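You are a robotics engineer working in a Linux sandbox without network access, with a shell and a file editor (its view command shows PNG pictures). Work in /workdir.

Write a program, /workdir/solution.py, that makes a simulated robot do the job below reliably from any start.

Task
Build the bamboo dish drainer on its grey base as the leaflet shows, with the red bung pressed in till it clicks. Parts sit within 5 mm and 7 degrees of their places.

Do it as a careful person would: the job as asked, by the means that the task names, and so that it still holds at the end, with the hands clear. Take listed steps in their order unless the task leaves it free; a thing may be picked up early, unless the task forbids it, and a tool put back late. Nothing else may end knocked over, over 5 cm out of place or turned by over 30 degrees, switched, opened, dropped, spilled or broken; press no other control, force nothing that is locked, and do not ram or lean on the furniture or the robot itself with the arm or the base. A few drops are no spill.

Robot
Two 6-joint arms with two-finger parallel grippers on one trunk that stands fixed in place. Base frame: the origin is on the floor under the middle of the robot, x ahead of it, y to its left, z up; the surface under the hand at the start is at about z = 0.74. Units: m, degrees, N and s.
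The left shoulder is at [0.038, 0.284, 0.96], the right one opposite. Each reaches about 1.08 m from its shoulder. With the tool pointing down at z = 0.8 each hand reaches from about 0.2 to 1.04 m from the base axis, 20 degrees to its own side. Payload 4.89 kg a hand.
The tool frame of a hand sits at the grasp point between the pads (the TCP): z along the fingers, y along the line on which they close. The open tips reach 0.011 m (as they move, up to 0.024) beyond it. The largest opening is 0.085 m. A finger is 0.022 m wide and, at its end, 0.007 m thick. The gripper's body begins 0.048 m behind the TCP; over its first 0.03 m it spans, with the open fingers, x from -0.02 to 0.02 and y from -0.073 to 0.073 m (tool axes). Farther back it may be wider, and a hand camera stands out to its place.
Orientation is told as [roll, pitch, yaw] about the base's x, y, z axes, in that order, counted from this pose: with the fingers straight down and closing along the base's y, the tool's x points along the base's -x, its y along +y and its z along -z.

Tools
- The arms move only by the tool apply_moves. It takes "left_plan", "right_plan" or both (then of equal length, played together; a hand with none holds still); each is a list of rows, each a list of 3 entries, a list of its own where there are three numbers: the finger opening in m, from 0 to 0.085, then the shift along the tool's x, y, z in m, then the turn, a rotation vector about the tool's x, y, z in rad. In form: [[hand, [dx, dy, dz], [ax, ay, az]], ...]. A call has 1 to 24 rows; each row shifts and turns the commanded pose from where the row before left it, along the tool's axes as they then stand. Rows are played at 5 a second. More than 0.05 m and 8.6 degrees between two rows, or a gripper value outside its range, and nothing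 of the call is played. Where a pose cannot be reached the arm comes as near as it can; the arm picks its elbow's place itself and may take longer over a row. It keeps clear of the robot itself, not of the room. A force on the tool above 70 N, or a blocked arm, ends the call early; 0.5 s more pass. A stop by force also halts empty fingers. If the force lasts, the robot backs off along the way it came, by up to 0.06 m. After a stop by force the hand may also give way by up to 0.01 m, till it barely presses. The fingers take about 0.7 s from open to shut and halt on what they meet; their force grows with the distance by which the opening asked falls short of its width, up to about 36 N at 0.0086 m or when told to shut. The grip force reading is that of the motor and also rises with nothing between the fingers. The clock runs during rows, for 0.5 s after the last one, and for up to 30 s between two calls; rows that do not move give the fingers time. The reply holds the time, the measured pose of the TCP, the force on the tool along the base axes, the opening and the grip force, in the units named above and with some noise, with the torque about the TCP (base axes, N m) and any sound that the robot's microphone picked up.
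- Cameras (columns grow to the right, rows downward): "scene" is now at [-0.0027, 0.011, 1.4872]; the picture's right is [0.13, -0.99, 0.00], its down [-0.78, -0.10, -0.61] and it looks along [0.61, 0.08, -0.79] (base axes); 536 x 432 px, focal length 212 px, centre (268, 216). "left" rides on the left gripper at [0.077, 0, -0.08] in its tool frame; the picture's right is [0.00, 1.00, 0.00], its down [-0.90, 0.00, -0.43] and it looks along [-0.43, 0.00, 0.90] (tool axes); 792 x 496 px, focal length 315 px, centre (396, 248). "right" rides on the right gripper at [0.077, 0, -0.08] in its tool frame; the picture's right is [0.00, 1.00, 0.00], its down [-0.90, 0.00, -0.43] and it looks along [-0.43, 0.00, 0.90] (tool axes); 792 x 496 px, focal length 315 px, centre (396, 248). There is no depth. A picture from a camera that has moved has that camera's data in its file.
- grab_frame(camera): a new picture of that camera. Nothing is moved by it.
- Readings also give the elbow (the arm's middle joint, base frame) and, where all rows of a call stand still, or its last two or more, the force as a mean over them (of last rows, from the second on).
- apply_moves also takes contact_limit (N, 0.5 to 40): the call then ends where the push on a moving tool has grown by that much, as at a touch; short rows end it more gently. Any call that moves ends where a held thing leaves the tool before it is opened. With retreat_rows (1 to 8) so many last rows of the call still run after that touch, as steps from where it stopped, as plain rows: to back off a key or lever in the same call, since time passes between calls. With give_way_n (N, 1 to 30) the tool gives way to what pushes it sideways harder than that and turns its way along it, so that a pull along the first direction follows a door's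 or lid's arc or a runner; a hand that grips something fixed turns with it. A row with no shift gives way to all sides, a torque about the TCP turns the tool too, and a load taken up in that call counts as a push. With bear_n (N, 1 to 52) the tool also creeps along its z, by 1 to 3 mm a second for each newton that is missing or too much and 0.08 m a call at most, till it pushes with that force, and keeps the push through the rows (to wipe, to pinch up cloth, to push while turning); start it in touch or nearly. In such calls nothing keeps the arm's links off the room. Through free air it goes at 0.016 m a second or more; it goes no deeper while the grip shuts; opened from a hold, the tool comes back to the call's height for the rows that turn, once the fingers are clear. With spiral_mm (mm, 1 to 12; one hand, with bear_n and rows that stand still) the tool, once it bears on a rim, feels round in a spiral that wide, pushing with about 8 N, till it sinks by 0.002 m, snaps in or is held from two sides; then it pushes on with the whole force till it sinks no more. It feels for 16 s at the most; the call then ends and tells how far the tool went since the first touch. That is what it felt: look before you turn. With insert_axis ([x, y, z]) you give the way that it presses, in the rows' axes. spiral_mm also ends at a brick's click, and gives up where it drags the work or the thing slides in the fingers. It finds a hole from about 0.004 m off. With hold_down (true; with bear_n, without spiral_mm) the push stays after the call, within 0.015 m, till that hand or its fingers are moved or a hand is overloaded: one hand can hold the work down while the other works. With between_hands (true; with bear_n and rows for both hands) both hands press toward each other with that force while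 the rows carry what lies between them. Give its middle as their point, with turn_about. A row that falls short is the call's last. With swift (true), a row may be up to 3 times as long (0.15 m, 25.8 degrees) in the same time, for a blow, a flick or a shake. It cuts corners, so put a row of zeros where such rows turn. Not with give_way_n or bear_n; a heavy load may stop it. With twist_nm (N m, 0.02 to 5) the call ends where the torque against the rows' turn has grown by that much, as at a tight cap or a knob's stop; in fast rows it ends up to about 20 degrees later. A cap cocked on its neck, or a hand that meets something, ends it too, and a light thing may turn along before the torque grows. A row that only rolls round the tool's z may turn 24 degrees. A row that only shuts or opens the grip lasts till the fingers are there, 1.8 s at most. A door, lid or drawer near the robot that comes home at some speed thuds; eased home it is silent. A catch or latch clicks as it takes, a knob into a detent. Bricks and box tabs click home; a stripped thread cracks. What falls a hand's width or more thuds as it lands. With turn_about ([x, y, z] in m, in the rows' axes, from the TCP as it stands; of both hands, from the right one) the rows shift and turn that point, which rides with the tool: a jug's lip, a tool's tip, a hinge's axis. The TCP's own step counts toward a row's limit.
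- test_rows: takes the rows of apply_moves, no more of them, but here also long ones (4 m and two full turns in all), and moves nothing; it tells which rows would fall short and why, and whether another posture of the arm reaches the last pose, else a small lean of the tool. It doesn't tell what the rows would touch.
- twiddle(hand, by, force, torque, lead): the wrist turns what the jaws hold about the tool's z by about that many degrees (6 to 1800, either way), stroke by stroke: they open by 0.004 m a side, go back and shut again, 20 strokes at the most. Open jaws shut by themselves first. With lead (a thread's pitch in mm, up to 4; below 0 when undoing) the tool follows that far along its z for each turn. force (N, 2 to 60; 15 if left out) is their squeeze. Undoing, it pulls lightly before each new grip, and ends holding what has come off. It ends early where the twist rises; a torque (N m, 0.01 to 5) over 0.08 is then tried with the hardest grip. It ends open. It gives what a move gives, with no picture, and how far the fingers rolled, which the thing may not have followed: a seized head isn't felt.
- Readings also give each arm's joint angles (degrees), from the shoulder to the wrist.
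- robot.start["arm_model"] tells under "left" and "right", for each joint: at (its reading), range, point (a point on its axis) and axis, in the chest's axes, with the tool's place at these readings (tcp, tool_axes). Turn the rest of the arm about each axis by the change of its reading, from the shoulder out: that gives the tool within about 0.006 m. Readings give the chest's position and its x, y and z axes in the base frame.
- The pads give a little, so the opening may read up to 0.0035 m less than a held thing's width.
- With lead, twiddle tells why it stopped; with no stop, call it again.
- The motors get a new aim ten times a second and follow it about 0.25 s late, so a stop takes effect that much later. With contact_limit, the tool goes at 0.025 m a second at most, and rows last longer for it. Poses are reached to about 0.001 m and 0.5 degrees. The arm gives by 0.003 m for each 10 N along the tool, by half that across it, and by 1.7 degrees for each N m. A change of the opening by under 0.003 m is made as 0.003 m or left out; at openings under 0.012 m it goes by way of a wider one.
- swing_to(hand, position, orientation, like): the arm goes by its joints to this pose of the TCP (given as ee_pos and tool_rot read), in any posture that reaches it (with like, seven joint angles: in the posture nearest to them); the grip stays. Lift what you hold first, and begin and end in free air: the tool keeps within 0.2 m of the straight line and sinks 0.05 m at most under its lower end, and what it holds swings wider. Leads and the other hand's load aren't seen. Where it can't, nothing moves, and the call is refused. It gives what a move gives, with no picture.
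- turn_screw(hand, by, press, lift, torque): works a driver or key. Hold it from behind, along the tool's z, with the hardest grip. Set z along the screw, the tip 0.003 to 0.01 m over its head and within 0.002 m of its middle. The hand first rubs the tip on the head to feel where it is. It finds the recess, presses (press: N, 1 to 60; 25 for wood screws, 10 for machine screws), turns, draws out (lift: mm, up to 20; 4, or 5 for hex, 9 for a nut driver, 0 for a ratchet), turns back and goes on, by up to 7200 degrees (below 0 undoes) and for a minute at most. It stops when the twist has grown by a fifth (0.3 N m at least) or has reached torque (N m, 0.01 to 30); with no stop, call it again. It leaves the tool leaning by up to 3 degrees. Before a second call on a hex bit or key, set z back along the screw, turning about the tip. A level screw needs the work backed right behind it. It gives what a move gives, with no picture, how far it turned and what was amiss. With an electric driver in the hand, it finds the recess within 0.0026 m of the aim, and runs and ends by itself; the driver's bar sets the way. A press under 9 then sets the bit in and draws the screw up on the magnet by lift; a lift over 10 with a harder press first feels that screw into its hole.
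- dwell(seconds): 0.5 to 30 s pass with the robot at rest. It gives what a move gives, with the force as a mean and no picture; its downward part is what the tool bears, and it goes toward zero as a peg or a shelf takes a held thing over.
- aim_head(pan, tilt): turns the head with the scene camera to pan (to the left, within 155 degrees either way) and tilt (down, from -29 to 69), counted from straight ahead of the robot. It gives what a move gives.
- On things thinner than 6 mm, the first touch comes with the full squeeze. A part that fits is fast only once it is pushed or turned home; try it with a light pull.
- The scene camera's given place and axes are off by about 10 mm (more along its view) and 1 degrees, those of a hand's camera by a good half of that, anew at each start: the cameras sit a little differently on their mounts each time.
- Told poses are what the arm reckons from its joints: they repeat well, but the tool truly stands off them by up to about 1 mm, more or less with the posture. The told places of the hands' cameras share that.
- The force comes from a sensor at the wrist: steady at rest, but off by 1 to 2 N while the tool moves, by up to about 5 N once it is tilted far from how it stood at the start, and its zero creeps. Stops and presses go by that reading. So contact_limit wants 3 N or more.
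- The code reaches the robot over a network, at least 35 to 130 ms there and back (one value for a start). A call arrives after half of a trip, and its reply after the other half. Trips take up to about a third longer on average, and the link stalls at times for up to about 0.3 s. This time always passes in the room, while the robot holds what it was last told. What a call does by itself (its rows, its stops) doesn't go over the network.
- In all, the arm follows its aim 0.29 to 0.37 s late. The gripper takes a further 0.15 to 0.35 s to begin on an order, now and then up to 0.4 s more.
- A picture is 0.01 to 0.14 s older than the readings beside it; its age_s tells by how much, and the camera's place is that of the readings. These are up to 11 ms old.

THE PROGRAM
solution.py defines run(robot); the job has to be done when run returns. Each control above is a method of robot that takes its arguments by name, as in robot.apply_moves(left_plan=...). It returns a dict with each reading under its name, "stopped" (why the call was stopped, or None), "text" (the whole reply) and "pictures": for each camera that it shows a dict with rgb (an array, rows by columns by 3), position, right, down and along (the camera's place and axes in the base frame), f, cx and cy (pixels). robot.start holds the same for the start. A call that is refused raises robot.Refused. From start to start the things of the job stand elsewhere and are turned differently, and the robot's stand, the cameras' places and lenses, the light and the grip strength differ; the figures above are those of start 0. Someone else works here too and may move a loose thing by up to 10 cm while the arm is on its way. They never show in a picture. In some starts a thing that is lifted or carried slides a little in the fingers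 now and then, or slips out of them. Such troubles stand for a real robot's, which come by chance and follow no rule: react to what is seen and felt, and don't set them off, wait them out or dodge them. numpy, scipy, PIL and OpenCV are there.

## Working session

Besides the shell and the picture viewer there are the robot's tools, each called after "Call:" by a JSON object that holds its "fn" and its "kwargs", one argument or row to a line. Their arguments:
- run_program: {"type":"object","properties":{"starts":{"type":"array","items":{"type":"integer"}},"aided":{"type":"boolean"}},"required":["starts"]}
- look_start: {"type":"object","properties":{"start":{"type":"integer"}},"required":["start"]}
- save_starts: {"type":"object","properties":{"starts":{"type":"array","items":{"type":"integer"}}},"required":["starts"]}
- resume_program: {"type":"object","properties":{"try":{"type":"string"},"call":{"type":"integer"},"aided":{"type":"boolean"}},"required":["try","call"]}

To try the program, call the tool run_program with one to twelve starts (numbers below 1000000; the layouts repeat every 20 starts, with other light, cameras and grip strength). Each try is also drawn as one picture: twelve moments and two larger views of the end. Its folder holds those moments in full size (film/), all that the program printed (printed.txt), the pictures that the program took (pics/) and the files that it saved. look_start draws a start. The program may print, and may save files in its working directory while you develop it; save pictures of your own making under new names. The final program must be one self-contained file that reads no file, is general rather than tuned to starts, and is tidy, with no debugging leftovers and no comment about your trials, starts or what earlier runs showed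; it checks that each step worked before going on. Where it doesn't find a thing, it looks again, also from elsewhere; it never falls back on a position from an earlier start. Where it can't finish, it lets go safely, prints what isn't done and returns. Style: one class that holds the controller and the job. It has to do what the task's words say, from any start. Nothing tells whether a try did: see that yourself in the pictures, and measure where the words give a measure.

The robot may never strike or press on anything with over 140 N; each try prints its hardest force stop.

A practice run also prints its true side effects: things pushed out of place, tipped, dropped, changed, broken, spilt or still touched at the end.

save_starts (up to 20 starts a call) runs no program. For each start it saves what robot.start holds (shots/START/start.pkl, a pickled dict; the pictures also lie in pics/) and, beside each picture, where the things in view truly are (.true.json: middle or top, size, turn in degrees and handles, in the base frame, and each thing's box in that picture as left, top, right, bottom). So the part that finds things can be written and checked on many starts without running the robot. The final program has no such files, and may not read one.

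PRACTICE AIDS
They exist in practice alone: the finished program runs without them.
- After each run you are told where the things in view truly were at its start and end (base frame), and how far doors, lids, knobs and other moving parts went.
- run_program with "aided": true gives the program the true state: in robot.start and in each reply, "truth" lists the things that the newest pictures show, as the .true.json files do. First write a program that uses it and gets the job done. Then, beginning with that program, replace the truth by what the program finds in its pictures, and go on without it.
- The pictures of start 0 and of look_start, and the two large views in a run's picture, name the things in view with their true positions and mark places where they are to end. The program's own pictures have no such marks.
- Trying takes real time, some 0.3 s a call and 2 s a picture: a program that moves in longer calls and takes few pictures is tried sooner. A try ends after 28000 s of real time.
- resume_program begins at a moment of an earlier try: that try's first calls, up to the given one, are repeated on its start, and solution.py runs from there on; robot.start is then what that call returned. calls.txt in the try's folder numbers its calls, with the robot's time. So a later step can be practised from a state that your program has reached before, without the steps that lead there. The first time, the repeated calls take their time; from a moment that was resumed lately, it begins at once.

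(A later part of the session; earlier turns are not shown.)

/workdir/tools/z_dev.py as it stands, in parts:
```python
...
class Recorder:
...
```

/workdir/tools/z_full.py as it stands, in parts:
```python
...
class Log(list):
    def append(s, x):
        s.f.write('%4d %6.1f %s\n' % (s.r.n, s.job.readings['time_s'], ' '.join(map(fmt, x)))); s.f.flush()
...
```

View /workdir/runs/042_start5011/film.png

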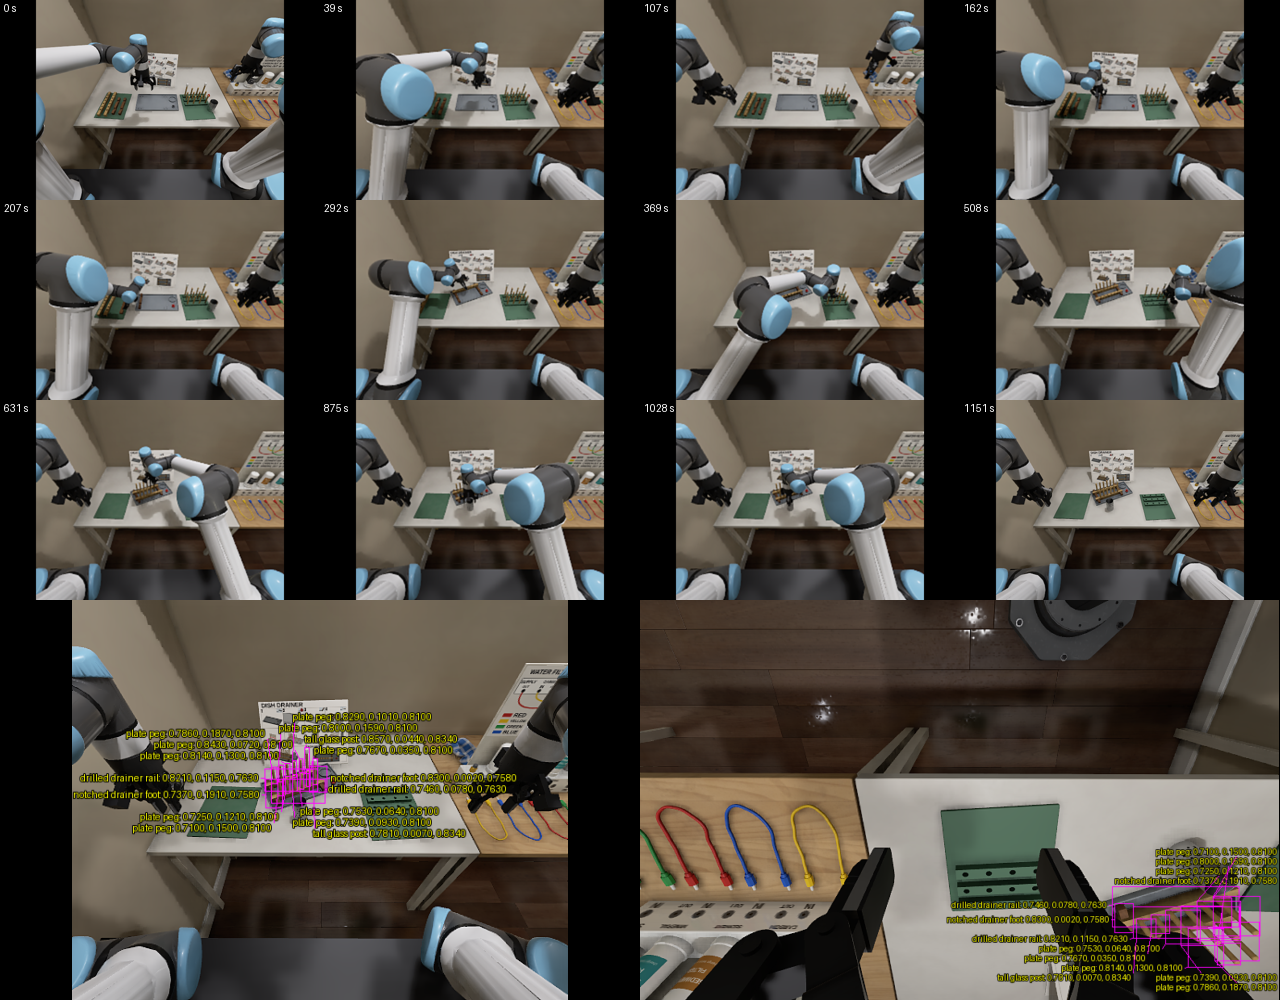

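View /workdir/runs/042_start5013/film.png

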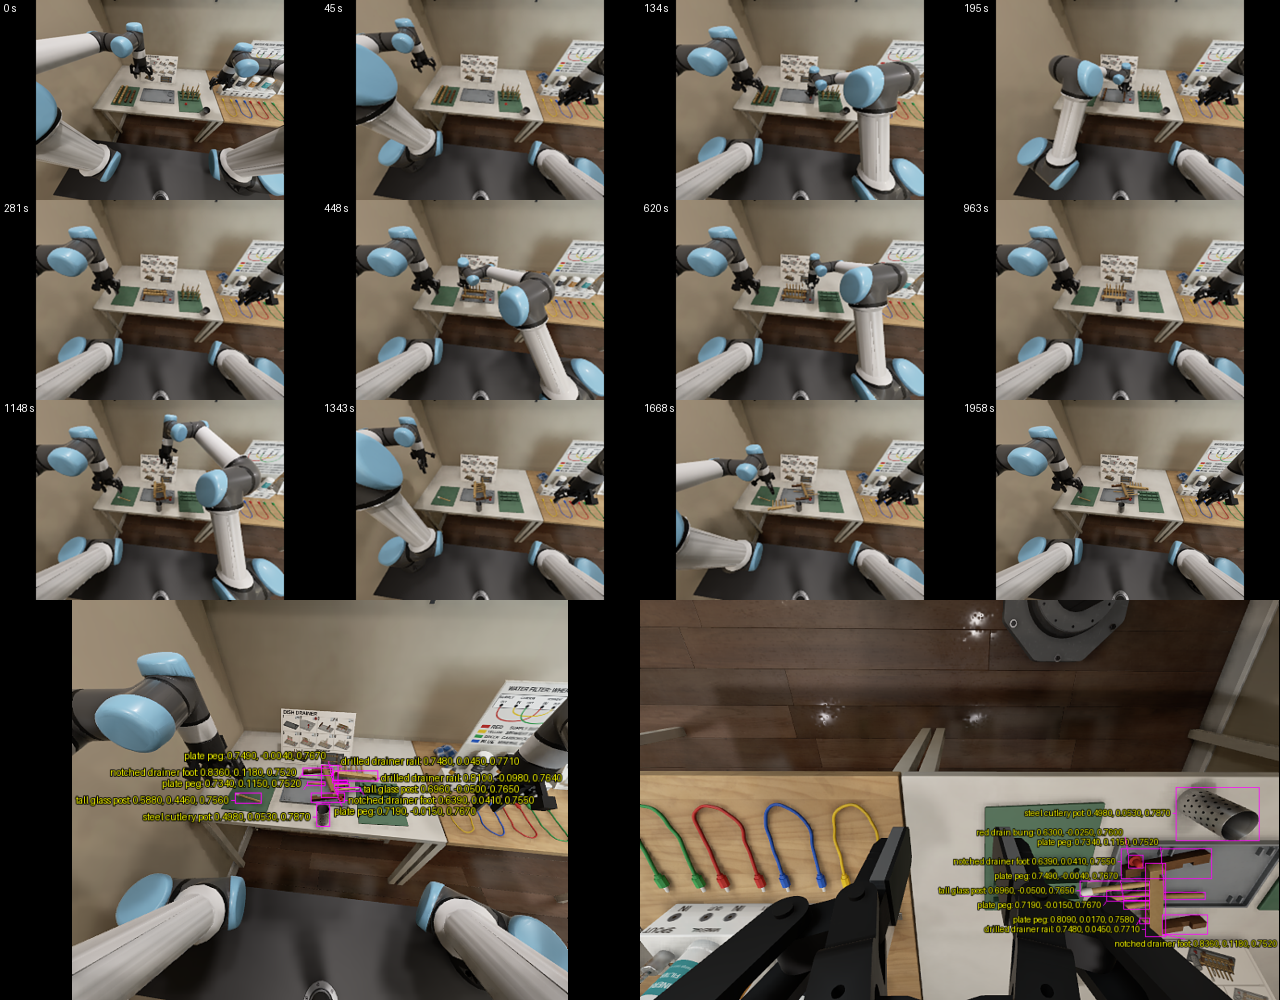

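```bash
cd /workdir; ls runs/042_start5011 runs/042_start5011/film; ls runs/042_start5011/pics | wc -l; ls runs/042_start5011/pics | head -12; head -c 1500 runs/042_start5011/calls.txt; cat tools/calls.py; cat tools/z_dev.py; cat tools/lib.py
```

```text
runs/042_start5011:
calls.txt
film
film.png
pics
printed.txt
solution.py

runs/042_start5011/film:
00_0s.png
01_39s.png
02_107s.png
03_162s.png
04_207s.png
05_292s.png
06_369s.png
07_508s.png
08_631s.png
09_875s.png
10_1028s.png
11_1151s.png
274
000_left.json
000_left.png
000_right.json
000_right.png
000_scene.json
000_scene.png
004_scene.json
004_scene.png
007_right.json
007_right.png
011_right.json
011_right.png
1 2.5 s apply_moves
2 5.7 s apply_moves
3 5.8 s grab_frame
4 6.2 s test_rows
5 10.3 s apply_moves
6 10.4 s grab_frame
7 10.5 s test_rows
8 13.9 s apply_moves
9 13.9 s grab_frame
10 14.1 s test_rows
11 17.4 s apply_moves
12 17.5 s grab_frame
13 24.5 s apply_moves
14 24.6 s test_rows
15 28.6 s apply_moves
16 28.6 s grab_frame
17 28.8 s test_rows
18 32.1 s apply_moves
19 32.2 s grab_frame
20 32.3 s test_rows
21 35.6 s apply_moves
22 35.7 s grab_frame
23 39.0 s test_rows
24 43.3 s apply_moves
25 43.4 s grab_frame
26 43.5 s test_rows
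27 47.1 s apply_moves
28 47.1 s grab_frame
29 47.2 s test_rows
30 50.6 s apply_moves
31 50.7 s grab_frame
32 84.2 s apply_moves
33 84.3 s test_rows
34 87.9 s apply_moves
35 88.0 s grab_frame
36 88.1 s test_rows
37 91.4 s apply_moves
38 91.5 s grab_frame
39 91.6 s test_rows
40 95.0 s apply_moves
41 95.1 s grab_frame
42 107.3 s test_rows
43 112.2 s apply_moves
44 112.3 s grab_frame
45 114.5 s apply_moves
46 116.1 s apply_moves
47 117.6 s apply_moves
48 118.0 s test_rows
49 123.2 s apply_moves
50 123.3 s grab_frame
51 126.4 s apply_moves
52 128.9 s apply_moves
53 132.3 s apply_moves
54 133.3 s apply_moves
55 134.6 s apply_moves
56 136.4 s apply_moves
57 136.4 s grab_frame
58 144.0 s apply_moves
59 144.1 s test_rows
60 147.3 s apply_moves
61 147.3 s grab_frame
62 149.6 s apply_moves
63 151.1 s apply_moves
64 152.7 s apply_moves
65 152.8 s test_rows
66 154.7 s apply_moves
67 154.8 s grab_frame
68 159.3 s apply_moves
69 160.7 s apply_moves
70 162.4 s apply_import sys
exec(open('/workdir/tools/lib.py').read())
L=readlog('/workdir/runs/'+sys.argv[1])
for n in range(int(sys.argv[2]),min(int(sys.argv[3])+1,len(L))):
    name,kw,rep=L[n]
    if name=='test_rows': print(n,'test',rep['text'][:150]); continue
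    if name=='grab_frame': print(n,'pic',kw['camera'],list(rep['pictures'].values())[0].get('age_s')); continue
    h='left' if 'left_plan' in kw else 'right'
    rows=kw.get(h+'_plan',[])
    print(n,rep['time_s'],h[0],len(rows),'o%.0f'%(rows[0][0]*1000) if rows else name,{k:v for k,v in kw.items() if 'plan' not in k} or '',np.array(rep[h+'_ee_pos'])*1000,rep[h+'_tool_rot'],rep[h+'_force'],rep[h+'_wrist_torque'],'g%.1f'%(rep[h+'_finger_gap']*1000),rep[h+'_grip_force'],(rep['stopped'] or '')[:18],{k:v for k,v in rep.items() if 'sound' in k or 'hear' in k} or '')


# ---- development wrapper
import pickle, time, traceback
np.set_printoptions(precision=2, suppress=True, linewidth=200)
class Recorder:
    def __init__(s, r):
        s._r = r; s.start = r.start; s.Refused = r.Refused; s.f = open('log.pkl', 'wb'); s.n = 0; s.dump('start', {}, r.start)
    def dump(s, name, kw, rep):
        rep = dict(rep); rep['pictures'] = {k: dict(p, rgb=cv2.imencode('.png', np.asarray(p['rgb']))[1]) for k, p in rep.get('pictures', {}).items()}
        pickle.dump((name, kw, rep), s.f); s.f.flush()
    def __getattr__(s, name):
        def call(**kw):
            rep = getattr(s._r, name)(**kw); s.n += 1; s.dump(name, kw, dict(rep, snap=snapshot(s.job)) if name == 'grab_frame' else rep); return rep
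        return call
def md(d): return np.r_[d[:3]*1000, d[3:]/DEG]
def show(job):
    for t in job.things: print('  ', t.shape.name, t.centre*1000, 'axis', t.pose[:3, 2], 'yaw %.1f' % (heading(t.pose)/DEG))
def snapshot(job):
    return dict(things=[(t.shape.name, t.pose.copy()) for t in job.things], held=(job.held.shape.name, job.held.pose.copy()) if job.held else None,
                mounts={h: m.copy() for h, m in job.mounts.items()}, told=job.told, corrections=dict(job.corrections), bench=job.bench, hand=job.hand)
import glob,pickle,sys,time,json,os
_src=''.join(open(f).read() for f in sorted(glob.glob('/workdir/src/[a-y]_*.py')))
open('/tmp/_sol.py','w').write(_src)
exec(compile(_src,'/tmp/_sol.py','exec'))
np.set_printoptions(precision=2,suppress=True,linewidth=200)
def campose(p): return make_pose(Rotation.from_matrix(np.c_[p['right'],p['down'],p['along']]).as_matrix(),p['position'])
def toolof(st,h): return make_pose(Rotation.from_euler('xyz',st[h+'_tool_rot'],degrees=True).as_matrix()@TOOL_DOWN,st[h+'_ee_pos'])
def md(d): return np.r_[d[:3]*1000,d[3:]/DEG]
def draw(v,items,s=2,crop=True,pad=12):
    """items: (shape,pose,boxes,carrier)"""
    S=[(Sighting(sh,p,v,b,c),p) for sh,p,b,c in items]; S=[x for x in S if len(x[0].points)]
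    lo,hi=np.array([0,0]),np.array(v.rgb.shape[1::-1])
    if crop and S:
        uv=np.vstack([v.project(carry_points(g.carrier@p,g.points)) for g,p in S]); lo=np.maximum(uv.min(0)-pad,0).astype(int); hi=(uv.max(0)+pad).astype(int)
    im=cv2.resize(np.clip(255*(v.rgb[lo[1]:hi[1],lo[0]:hi[0],::-1]/255)**.8,0,255).astype('u1'),None,fx=s,fy=s,interpolation=cv2.INTER_CUBIC)
    for g,p in S:
        m,w,_,_=g.measure(p,1.5)
        for q,mi,wi in zip(v.project(carry_points(g.carrier@p,g.points)),m,w):
            c=(255,0,0) if wi<.3 else (0,255,0) if abs(mi)<.8 else (0,0,255)
            x,y=((q-lo+.5)*s-.5).round().astype(int); k=2 if s>1.5 else 1; im[max(y,0):y+k,max(x,0):x+k]=c
    return np.ascontiguousarray(im[::-1,::-1] if v.gap is not None else im)
def tile(ims,W=1600):
    rows=[];cur=[];w=0
    for im in ims:
        im=im[:,:W]
        if w+im.shape[1]>W: rows.append(cur);cur=[];w=0
        cur.append(im);w+=im.shape[1]
    rows.append(cur); out=[]
    for r in rows:
        h=max(i.shape[0] for i in r); x=np.hstack([np.pad(i,((0,h-i.shape[0]),(0,0),(0,0))) for i in r]); out.append(np.pad(x,((0,0),(0,W-x.shape[1]),(0,0))))
    return np.vstack(out)
def label(im,t): cv2.putText(im,str(t),(2,14),0,.5,(0,255,255),2); return im
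def readlog(d):
    out=[]
    with open(d+'/log.pkl','rb') as f:
        while True:
            try: out.append(pickle.load(f))
            except Exception: break
    return out
def decode(rep):
    rep=dict(rep); rep['pictures']={k:dict(p,rgb=cv2.imdecode(p['rgb'],1)) for k,p in rep.get('pictures',{}).items()}; return rep
class Done(Exception): pass
class Replay:
    class Refused(Exception): pass
    def __init__(s,d): s.log=readlog(d); s.start=decode(s.log[0][2]); s.n=0
    def __getattr__(s,name):
        def call(**kw):
            s.n+=1
            if s.n>=len(s.log): raise Done()
            if s.log[s.n][0]!=name: raise Done('diverged %d %s %s'%(s.n,name,s.log[s.n][0]))
            return decode(s.log[s.n][2])
        return call
def show(job):
    for t in job.things: print('  ', t.shape.name, t.centre*1000, 'axis', t.pose[:3, 2], 'yaw %.1f' % (heading(t.pose)/DEG))
SHAPES={s.name:s for s in STOCK}
def jobat(L,n):
    """the job's state just before the picture of call n, and that view"""
    rep=decode(L[n][2]); sn=rep['snap']; m=n
    while 'time_s' not in L[m][2] or L[m][0]=='grab_frame': m-=1
    job=DrainerBuilder(SimpleNamespace(start=decode(L[0][2]),Refused=Replay.Refused)); job.readings=L[m][2]
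    job.mounts,job.told,job.bench,job.hand=sn['mounts'],sn['told'],sn['bench'],sn['hand']
    job.corrections=sn.get('corrections',job.corrections)
    job.aims={h:job.tool(h) for h in HANDS}
    job.things=[Thing(SHAPES[a],p.copy()) for a,p in sn['things']]; job.tray=job.things[0]
    job.held=Thing(SHAPES[sn['held'][0]],sn['held'][1].copy()) if sn['held'] else None
    job.robot=SimpleNamespace(grab_frame=lambda camera: rep)
    v=job.look(); v.hand=job.hand
    return job,v
def gripset(keep=lambda g: True, part=None):
    G=[g for g in pickle.load(open('/tmp/gripset.pkl','rb')) if keep(g)]
    for g in G if part is None else G[part::2]:
        yield dict(g,v=View(dict(g['pic'],rgb=cv2.imdecode(g['pic']['rgb'],1)),g['mount'],g['tool'],g['gap']))
```

```bash
cd /workdir; cat runs/042_start5011/printed.txt; sed -n 70,200p runs/042_start5011/calls.txt | awk '{printf "%s:%s:%s ", $1,$2,substr($4,1,1)}'; echo; ls runs/042_start5011/pics/*.png | xargs -n1 basename | tr '\n' ' '; cat runs/042_start5011/pics/011_right.json
```

```text
The bung has clicked home.
Trouble: the foot has left the fingers
Trouble: things have moved around the place of the foot 2
Trouble: things have moved around the place of the near rail
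Not in place: cup.
70:162.4:a 71:162.5:g 72:162.8:t 73:165.8:a 74:165.9:g 75:168.1:a 76:169.6:a 77:171.2:a 78:171.3:t 79:173.3:a 80:175.4:a 81:175.5:t 82:178.9:a 83:179.0:g 84:179.1:t 85:182.4:a 86:182.5:g 87:182.6:t 88:186.0:a 89:186.1:g 90:195.5:t 91:201.1:a 92:202.4:a 93:202.5:g 94:204.9:a 95:207.1:a 96:208.7:a 97:208.9:t 98:214.5:a 99:216.0:a 100:216.1:g 101:219.9:a 102:221.3:a 103:223.0:a 104:223.1:g 105:223.7:t 106:228.6:a 107:228.7:g 108:230.9:a 109:232.5:a 110:234.0:a 111:234.2:t 112:237.9:a 113:238.0:g 114:240.6:a 115:240.7:g 116:241.0:t 117:245.3:a 118:245.4:g 119:245.5:t 120:248.9:a 121:248.9:g 122:249.1:t 123:252.4:a 124:252.5:g 125:257.5:t 126:261.9:a 127:261.9:g 128:266.7:a 129:268.0:a 130:269.8:a 131:269.9:g 132:273.2:t 133:277.4:a 134:277.4:g 135:279.8:a 136:281.4:a 137:282.9:a 138:283.4:t 139:288.8:a 140:288.9:g 141:292.5:a 142:295.5:a 143:298.7:a 144:302.0:a 145:302.1:g 146:303.7:a 147:303.8:g 148:309.1:a 149:310.5:a 150:312.2:a 151:312.3:g 152:313.0:t 153:317.5:a 154:317.6:g 155:320.0:a 156:321.6:a 157:323.1:a 158:323.5:t 159:328.5:a 160:328.6:g 161:331.0:a 162:331.1:g 163:331.5:t 164:334.2:a 165:334.3:g 166:334.4:t 167:338.0:a 168:338.1:g 169:338.2:t 170:341.7:a 171:341.8:g 172:343.2:t 173:348.8:a 174:351.5:a 175:351.6:g 176:353.3:a 177:353.4:g 178:357.8:a 179:359.2:a 180:360.9:a 181:361.0:g 182:362.2:t 183:366.4:a 184:366.5:g 185:369.0:a 186:370.6:a 187:372.1:a 188:372.3:t 189:376.6:a 190:376.7:g 191:381.2:a 192:382.8:a 193:384.7:a 194:384.8:g 195:385.6:t 196:390.2:a 197:390.2:g 198:392.8:a 199:394.1:a 200:395.7:a 
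000_left.png 000_right.png 000_scene.png 004_scene.png 007_right.png 011_right.png 014_right.png 019_left.png 023_left.png 026_left.png 030_left.png 034_left.png 037_left.png 042_right.png 046_right.png 049_right.png 053_right.png 061_right.png 069_right.png 074_left.png 081_left.png 086_left.png 089_left.png 099_left.png 103_left.png 106_left.png 111_left.png 119_left.png 124_left.png 127_left.png 134_left.png 136_left.png 140_left.png 143_left.png 146_left.png 150_left.png 154_left.png 158_left.png 164_left.png 170_left.png 172_left.png 177_left.png 180_left.png 187_left.png 189_left.png 192_left.png 195_left.png 198_left.png 203_left.png 205_left.png 209_left.png 212_left.png 219_left.png 223_left.png 227_left.png 233_left.png 237_left.png 241_left.png 247_left.png 252_left.png 255_left.png 262_left.png 266_left.png 269_left.png 276_left.png 280_left.png 284_right.png 291_right.png 295_right.png 298_right.png 305_right.png 311_right.png 314_right.png 322_right.png 328_right.png 331_right.png 337_right.png 342_right.png 346_right.png 350_right.png 357_right.png 361_right.png 364_right.png 370_right.png 374_right.png 379_right.png 382_right.png 388_right.png 392_right.png 396_right.png 402_right.png 406_right.png 409_right.png 416_right.png 420_right.png 423_right.png 429_right.png 433_right.png 437_right.png 443_right.png 447_right.png 450_right.png 456_right.png 461_right.png 464_right.png 470_right.png 474_right.png 477_right.png 484_right.png 488_right.png 491_right.png 497_right.png 501_right.png 505_right.png 511_right.png 515_right.png 518_right.png 524_right.png 529_right.png 532_right.png 538_right.png 542_right.png 545_right.png 551_right.png 556_right.png 559_right.png 565_right.png 569_right.png 572_right.png 578_right.png 583_right.png 586_right.png 592_right.png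 596_right.png 599_right.png 605_right.png 610_right.png {"position": [0.5964, -0.0147, 1.0128], "right": [-0.4341, 0.9008, -0.0005], "down": [0.7753, 0.374, 0.509], "along": [0.4587, 0.2206, -0.8608], "f": 315.4, "cx": 396.0, "cy": 248.0, "age_s": 0.033}
```

```bash
cd /workdir; cat > tools/sheet.py <<'E'
import sys,glob,cv2,numpy as np,os
run,a,b=sys.argv[1],int(sys.argv[2]),int(sys.argv[3]); s=float(sys.argv[4]) if len(sys.argv)>4 else .5
fs=sorted(glob.glob(f'/workdir/runs/{run}/pics/*.png'),key=lambda f:int(os.path.basename(f).split('_')[0]))
ims=[]
for f in fs:
    n=int(os.path.basename(f).split('_')[0])
    if a<=n<=b and 'scene' not in f:
        im=np.ascontiguousarray(cv2.resize(cv2.imread(f),None,fx=s,fy=s,interpolation=cv2.INTER_AREA)[::-1,::-1]); cv2.putText(im,os.path.basename(f)[:-4],(2,14),0,.5,(0,255,255),2); ims.append(im)
k=int(1600/ims[0].shape[1])
while len(ims)%k: ims.append(ims[0]*0)
cv2.imwrite('/workdir/v/sheet.png',np.vstack([np.hstack(ims[i:i+k]) for i in range(0,len(ims),k)]))
E
python3 tools/sheet.py 042_start5011 74 180
```

```text
(no output)
```

View /workdir/v/sheet.png

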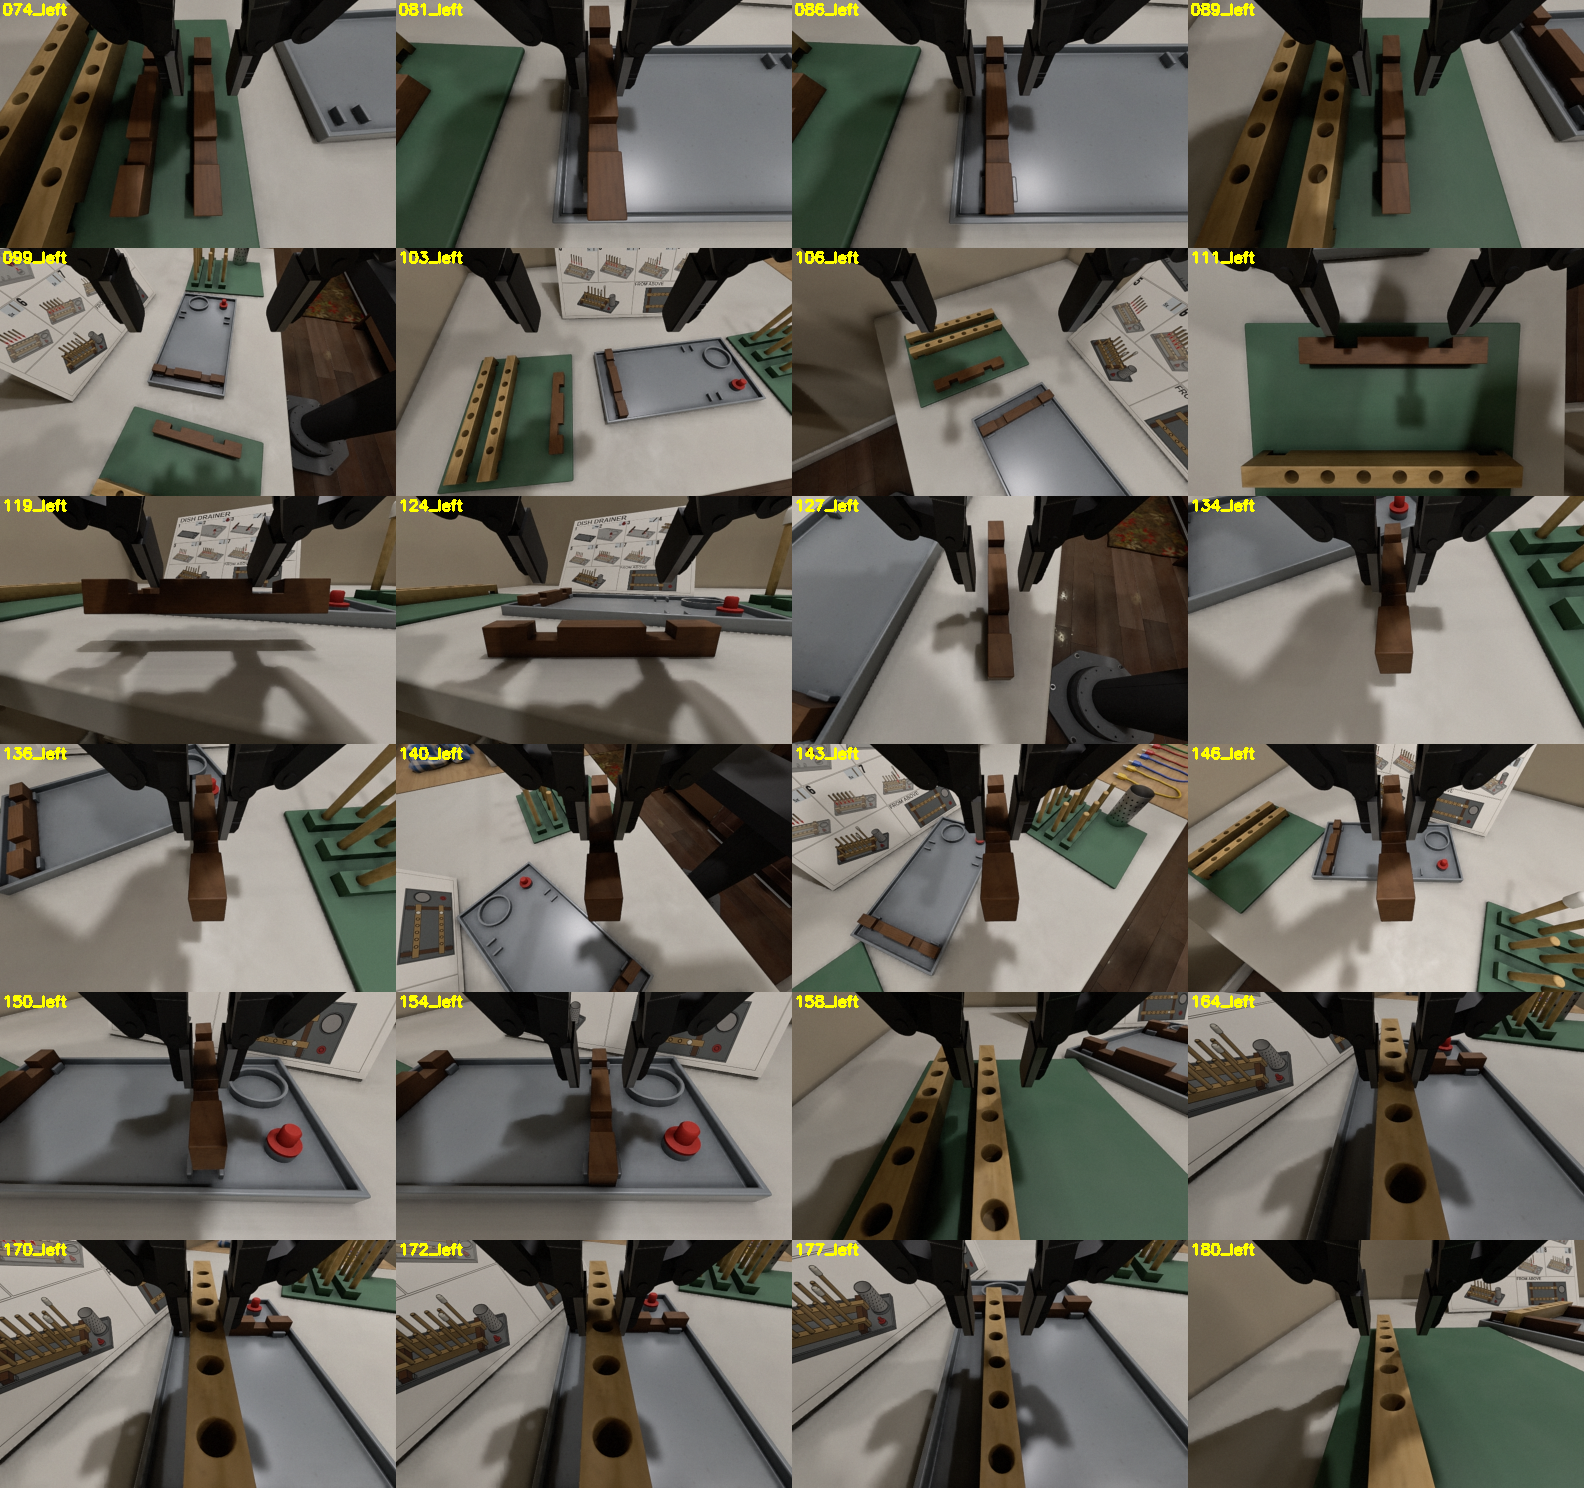

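```bash
cd /workdir; for n in 111 119 124 127 134; do cat runs/042_start5011/pics/${n}_left.json; echo; done; grep -h "rail\|foot" runs/0*_start*11/printed.txt | head -5; ls -d runs/*start*11 runs/*start*1011 2>/dev/null; cat runs/042_start5013/printed.txt | cut -c1-100 | head -12;  ls runs/042_start5013/pics/*.png | xargs -n1 basename | sort -n | tr '\n' ' ' | sed 's/.png//g; s/_right/r/g; s/_left/l/g'
```

```text
{"position": [0.6343, 0.2837, 0.9149], "right": [0.9981, -0.0624, 0.0064], "down": [-0.0618, -0.9949, -0.0797], "along": [0.0113, 0.0792, -0.9968], "f": 315.4, "cx": 396.0, "cy": 248.0, "age_s": 0.049}
{"position": [0.3987, -0.0177, 0.8007], "right": [-0.2567, 0.9664, 0.0051], "down": [0.2766, 0.0684, 0.9586], "along": [0.9261, 0.2475, -0.2848], "f": 315.4, "cx": 396.0, "cy": 248.0, "age_s": 0.022}
{"position": [0.3976, -0.0178, 0.8056], "right": [-0.2575, 0.9663, 0.0004], "down": [0.2676, 0.0709, 0.9609], "along": [0.9285, 0.2476, -0.2768], "f": 315.4, "cx": 396.0, "cy": 248.0, "age_s": 0.024}
{"position": [0.4902, 0.1045, 0.8856], "right": [0.9673, 0.2538, 0.0067], "down": [0.2268, -0.8756, 0.4264], "along": [0.1141, -0.411, -0.9045], "f": 315.4, "cx": 396.0, "cy": 248.0, "age_s": 0.045}
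{"position": [0.584, -0.0622, 0.8934], "right": [0.0067, 1.0, -0.003], "down": [0.9057, -0.0047, 0.424], "along": [0.4239, -0.0055, -0.9057], "f": 315.4, "cx": 396.0, "cy": 248.0, "age_s": 0.022}
Trouble: the foot has left the fingers
Trouble: things have moved around the place of the foot 2
Trouble: things have moved around the place of the near rail
runs/012_start11
runs/019_start211
runs/031_start511
runs/042_start5011
Trouble: the bung is no longer where it was
The bung has clicked home.
Trouble: the rail has left the fingers
Trouble: the cup doesn't go in
Trouble: the arm has fallen short of its aim
Trouble: the arm has fallen short of its aim
Trouble: the arm has fallen short of its aim
Trouble: the cup has left the fingers
Trouble: the far peg 3 doesn't sit in its place
Trouble: things have moved around the place of the far peg 3
Trouble: stopped in row 2 (left hand): the force on the tool changed by as much as was asked; the co
Trouble: stopped in row 2 (right hand): the force on the tool changed by as much as was asked; the c
000l 000r 000_scene 003_scene 006r 010r 013r 018l 022l 025l 029l 033l 036l 041r 045r 048r 052r 057r 061r 064r 068r 076r 084r 089l 096l 101l 104l 111l 115l 119l 126l 130l 134l 143l 147l 150l 154l 162l 166l 171r 174r 177r 181r 187r 192r 195r 201r 206r 209r 215r 222r 225r 232r 236r 239r 246r 252r 255r 262r 268r 271r 278r 284r 287r 294r 298r 301r 307r 312r 315r 321r 325r 329r 335r 341r 344r 351r 355r 358r 364r 369r 372r 378r 381r 384r 388r 391r 394r 397r 401r 404r 407r 410r 416r 419r 422r 425r 431r 434r 438r 441r 446r 449r 452r 455r 462r 465r 468r 472l 475l 478l 483r 486r 489r 492r 495r 498r 502r 505r 509r 513r 516r 519r 523l 526l 529l 533l 540l 544l 548l 554l 560l 565r 568r 571r 576l 579l 582l 586r 589r 592r 595r 598r 601r 605r 612r 614r 617r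 620r 623r 626r 631r 635l 638l 641l 644l 647l 650l 654r 657r 660r 663r 666r 670r 674r 677r 680r 683r 686r 689r 693l 696l 700l 703l 709r 712r 715r 719l 722l 725l 729r 733r 736r 739r 742r 745r 749r 752r 755r 758r 761r 764r 768l 771l 775l 779r 786r 790r 793r 799r 803r 807r 812r 815r 818r 822l 825l 828l 832r 835r 838r 841r 848r 852r 856r 862l 865l 868l 871l 876l 879l 882l 885l 892l 895l 898l 901l 907l 910l 913l 917r 924l 927l 930l 934l 939l 942l 945l 948l 954r 957r 960r 964r 970r 974r 977r 980r 983r 987r 990r 993r 996r 1000l 1003l 1006l 1010r 1013r 1017r 1020r 1023r 1026r 1030r 1033r 1036r 1039r 1042r 1045r 1049l 1052l 1055l 1059r 
```

```bash
cd /workdir; python3 tools/sheet.py 042_start5013 372 468
```

```text
(no output)
```

View /workdir/v/sheet.png

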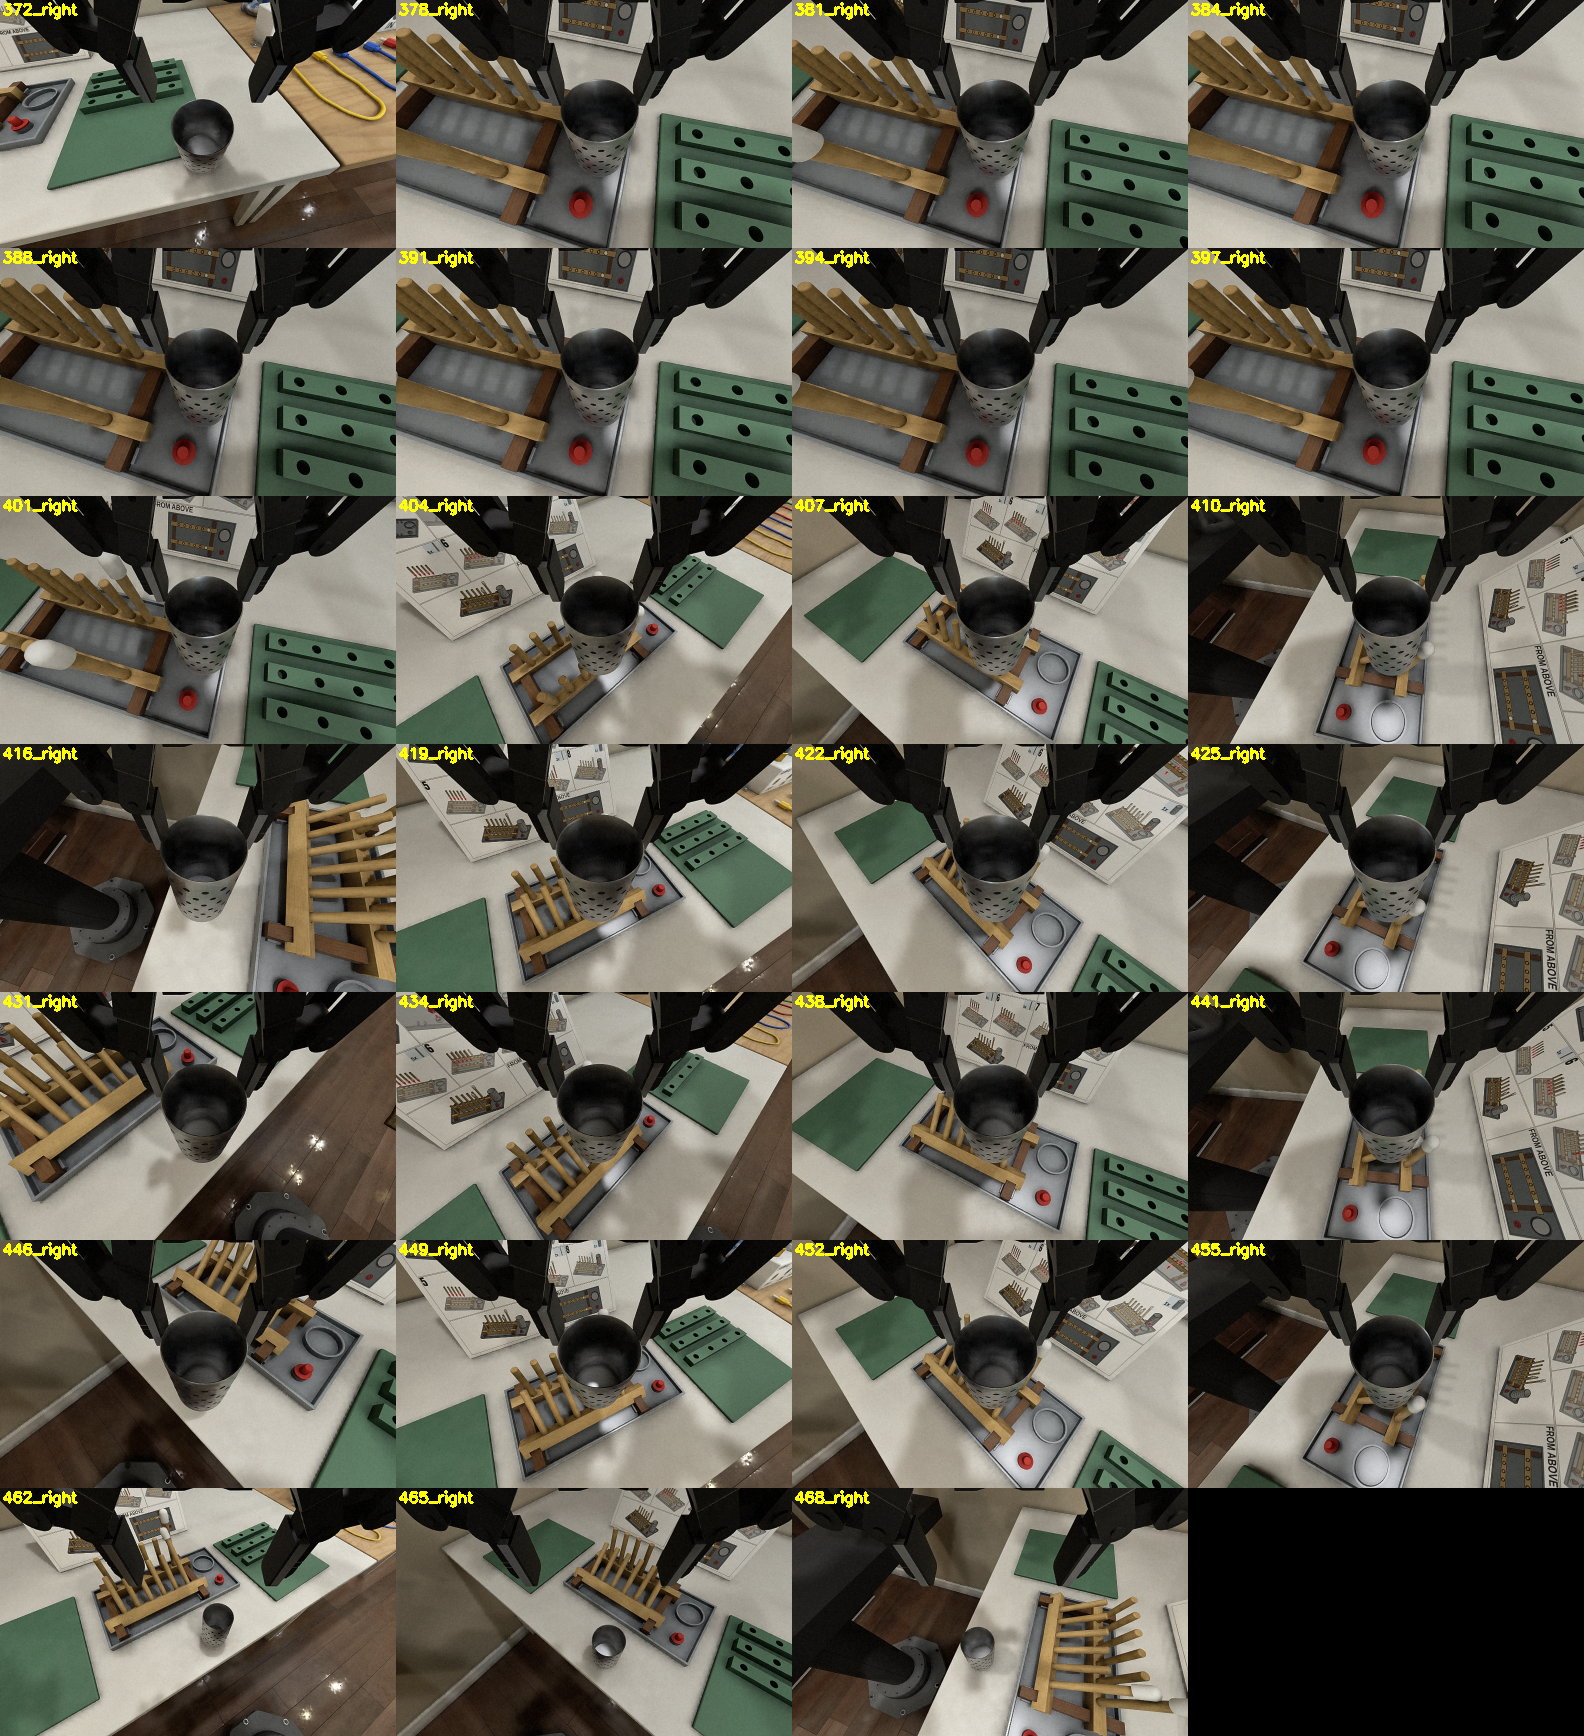

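```bash
cd /workdir; cat tools/z_full.py; cat tools/mk.sh; grep -n DBG src/*.py | cut -c1-220; cat tools/dbg.sh; grep -n "" runs/042_start5013/calls.txt | sed -n 330,420p | awk '{printf "%s:%s:%s ", $1,$2,substr($4,1,1)}'
```

```text
def fmt(x):
    if isinstance(x, np.ndarray) and x.shape == (6,): return str(md(x))
    if isinstance(x, np.ndarray) and x.shape == (3,): return str(x*1000)
    if isinstance(x, np.ndarray) and x.shape == (4, 4): return str(x[:3, 3]*1000) + str(x[:3, 2])
    if isinstance(x, float): return '%.2f' % x
    if isinstance(x, SimpleNamespace) and hasattr(x, 'grip'):
        t0 = x.thing.pose @ x.twin @ x.grip.tool if x.thing is not DBG.job.held else DBG.job.aim; t1 = x.goal @ x.grip.tool
        f = lambda t: 'lean %2.0f roll %4.0f' % (angle_between(t[:3, 2], -EZ)/DEG, arm_posture(x.hand, t).roll/DEG)
        return '%s %s %s c%.1f w%.0f open %s at %s | %s | %s' % (x.place.name if x.place else 'STAGE ' + x.thing.shape.name, x.hand, '', x.cost, x.grip.width*1000, [round((o or 0)*1000) for o in x.openings], x.thing.centre*1000, f(t0), f(t1))
    return str(x)
class Log(list):
    def append(s, x):
        s.f.write('%4d %6.1f %s\n' % (s.r.n, s.job.readings['time_s'], ' '.join(map(fmt, x)))); s.f.flush()
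def run(robot):
    global DBG
    if not all(h in robot.start.get('pictures', {}) for h in HANDS):
        robot.start = dict(robot.start, pictures={h: robot.grab_frame(camera=h)['pictures'][h] for h in HANDS})
    r = Recorder(robot); r.job = job = DrainerBuilder(r)
    DBG = Log(); DBG.f = open('dbg.txt', 'w'); DBG.r = r; DBG.job = job
    try: job.build()
    except Exception: traceback.print_exc()
    print('calls', r.n, 't', job.readings['time_s'])
    pickle.dump(([(t.shape.name, t.pose) for t in job.things], job.mounts, job.bench), open('state.pkl', 'wb'))
#!/bin/bash
cd /workdir; cat src/[a-y]_*.py "$@" > solution.py; python3 -c "import ast;ast.parse(open('solution.py').read())"; wc -l solution.py
src/e_job.py:30:DBG = []
src/e_job.py:131:        DBG.append(("err", error)) if not reached and not pressing else 0
src/e_job.py:307:        DBG.append(("seek", [int(100 * fit.share) for fit in fits]))
src/e_job.py:322:        DBG.append(("cal", hand, pose, *(fit_pose(TRAY, pose, [look], SETTLED).share for look in looks)))
src/e_job.py:371:            DBG.append(("review", shape.name, fit.share, fit.support, fit.count, pose_offset(fit.pose, thing.pose)))
src/e_job.py:423:            DBG.append(("follow", fit.share, found.share, found.count, pose_offset(found.pose, self.tray.pose)))
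src/e_job.py:434:                    DBG.append(("seated", place.name, fit.share, fit.support, fit.count))
src/e_job.py:457:                    DBG.append((shape.name, fit.share, fit.count, fit.pose))
src/g_work.py:38:        DBG.append(("grip", held.shape.name, fit.share, fit.support, fit.count, pose_offset(fit.pose, held.pose)))
src/g_work.py:55:        DBG.append(("press", force, pose_offset(self.tool(), seated), self.readings[self.hand + "_force"], self.readings.get("heard", ""), self.readings["stopped"]))
src/g_work.py:68:        DBG.append(("aim", offset))
src/g_work.py:136:        DBG.append(("drag", thing.shape.name, hand, thing.pose, tool, way))
src/g_work.py:144:        DBG.append(("dragged", self.readings[self.hand + "_force"], self.readings["stopped"]))
src/g_work.py:165:        DBG.append(("plan", plan))
src/g_work.py:185:            DBG.append(("TROUBLE", str(mishap)))
#!/bin/bash
# usage: dbg.sh run from to
awk -v a=${2:-0} -v b=${3:-99999} '$1>=a && $1<=b' /workdir/runs/$1/dbg.txt | sed -e 's/stopped in row \([0-9]*\).*changed by.*/STOP\1/' -e 's/  */ /g' -e 's/\[ /[/g' | cut -c1-170
330:330:591.6:a 331:331:591.6:g 332:332:594.8:t 333:333:599.0:a 334:334:599.1:g 335:335:601.9:a 336:336:604.0:a 337:337:605.4:a 338:338:605.5:t 339:339:609.4:a 340:340:609.4:g 341:341:611.0:a 342:342:612.9:a 343:343:612.9:g 344:344:615.2:a 345:345:616.5:a 346:346:616.5:g 347:347:618.3:a 348:348:619.5:a 349:349:619.6:g 350:350:621.3:a 351:351:622.5:a 352:352:622.6:g 353:353:624.4:a 354:354:625.8:a 355:355:625.9:g 356:356:627.7:a 357:357:628.9:a 358:358:628.9:g 359:359:630.7:a 360:360:631.9:a 361:361:633.9:a 362:362:634.0:g 363:363:634.6:t 364:364:638.0:a 365:365:638.0:g 366:366:638.1:t 367:367:641.4:a 368:368:641.4:g 369:369:641.5:t 370:370:644.7:a 371:371:644.8:g 372:372:648.2:t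 373:373:652.0:a 374:374:654.1:a 375:375:656.1:a 376:376:656.2:g 377:377:656.4:t 378:378:661.3:a 379:379:661.3:g 380:380:661.4:t 381:381:664.6:a 382:382:664.7:g 383:383:664.8:t 384:384:668.0:a 385:385:668.0:g 386:386:675.8:t 387:387:681.2:a 388:388:682.0:a 389:389:684.1:a 390:390:686.1:a 391:391:686.1:g 392:392:686.4:t 393:393:688.5:a 394:394:688.5:g 395:395:688.8:t 396:396:692.0:a 397:397:692.1:g 398:398:692.2:t 399:399:695.5:a 400:400:695.5:g 401:401:702.5:t 402:402:705.1:a 403:403:707.1:a 404:404:709.2:a 405:405:709.2:g 406:406:709.5:t 407:407:712.7:a 408:408:712.8:g 409:409:712.8:t 410:410:716.1:a 411:411:716.1:g 412:412:716.2:t 413:413:719.4:a 414:414:719.5:g 415:415:725.3:t 416:416:727.6:a 417:417:729.7:a 418:418:729.8:t 419:419:733.9:a 420:420:734.0:g 
```

```bash
cd /workdir; cat > tools/z_cut.py <<'E'
class Cut(BaseException): pass
_dump = Recorder.dump
def dump(s, *a):
    _dump(s, *a)
    if s.n >= 395: raise Cut()
Recorder.dump = dump
_run = run
def run(robot):
    try: _run(robot)
    except Cut: print('cut')
E
tools/mk.sh tools/z_dev.py tools/z_full.py tools/z_cut.py
```

```text
1864 solution.py
```

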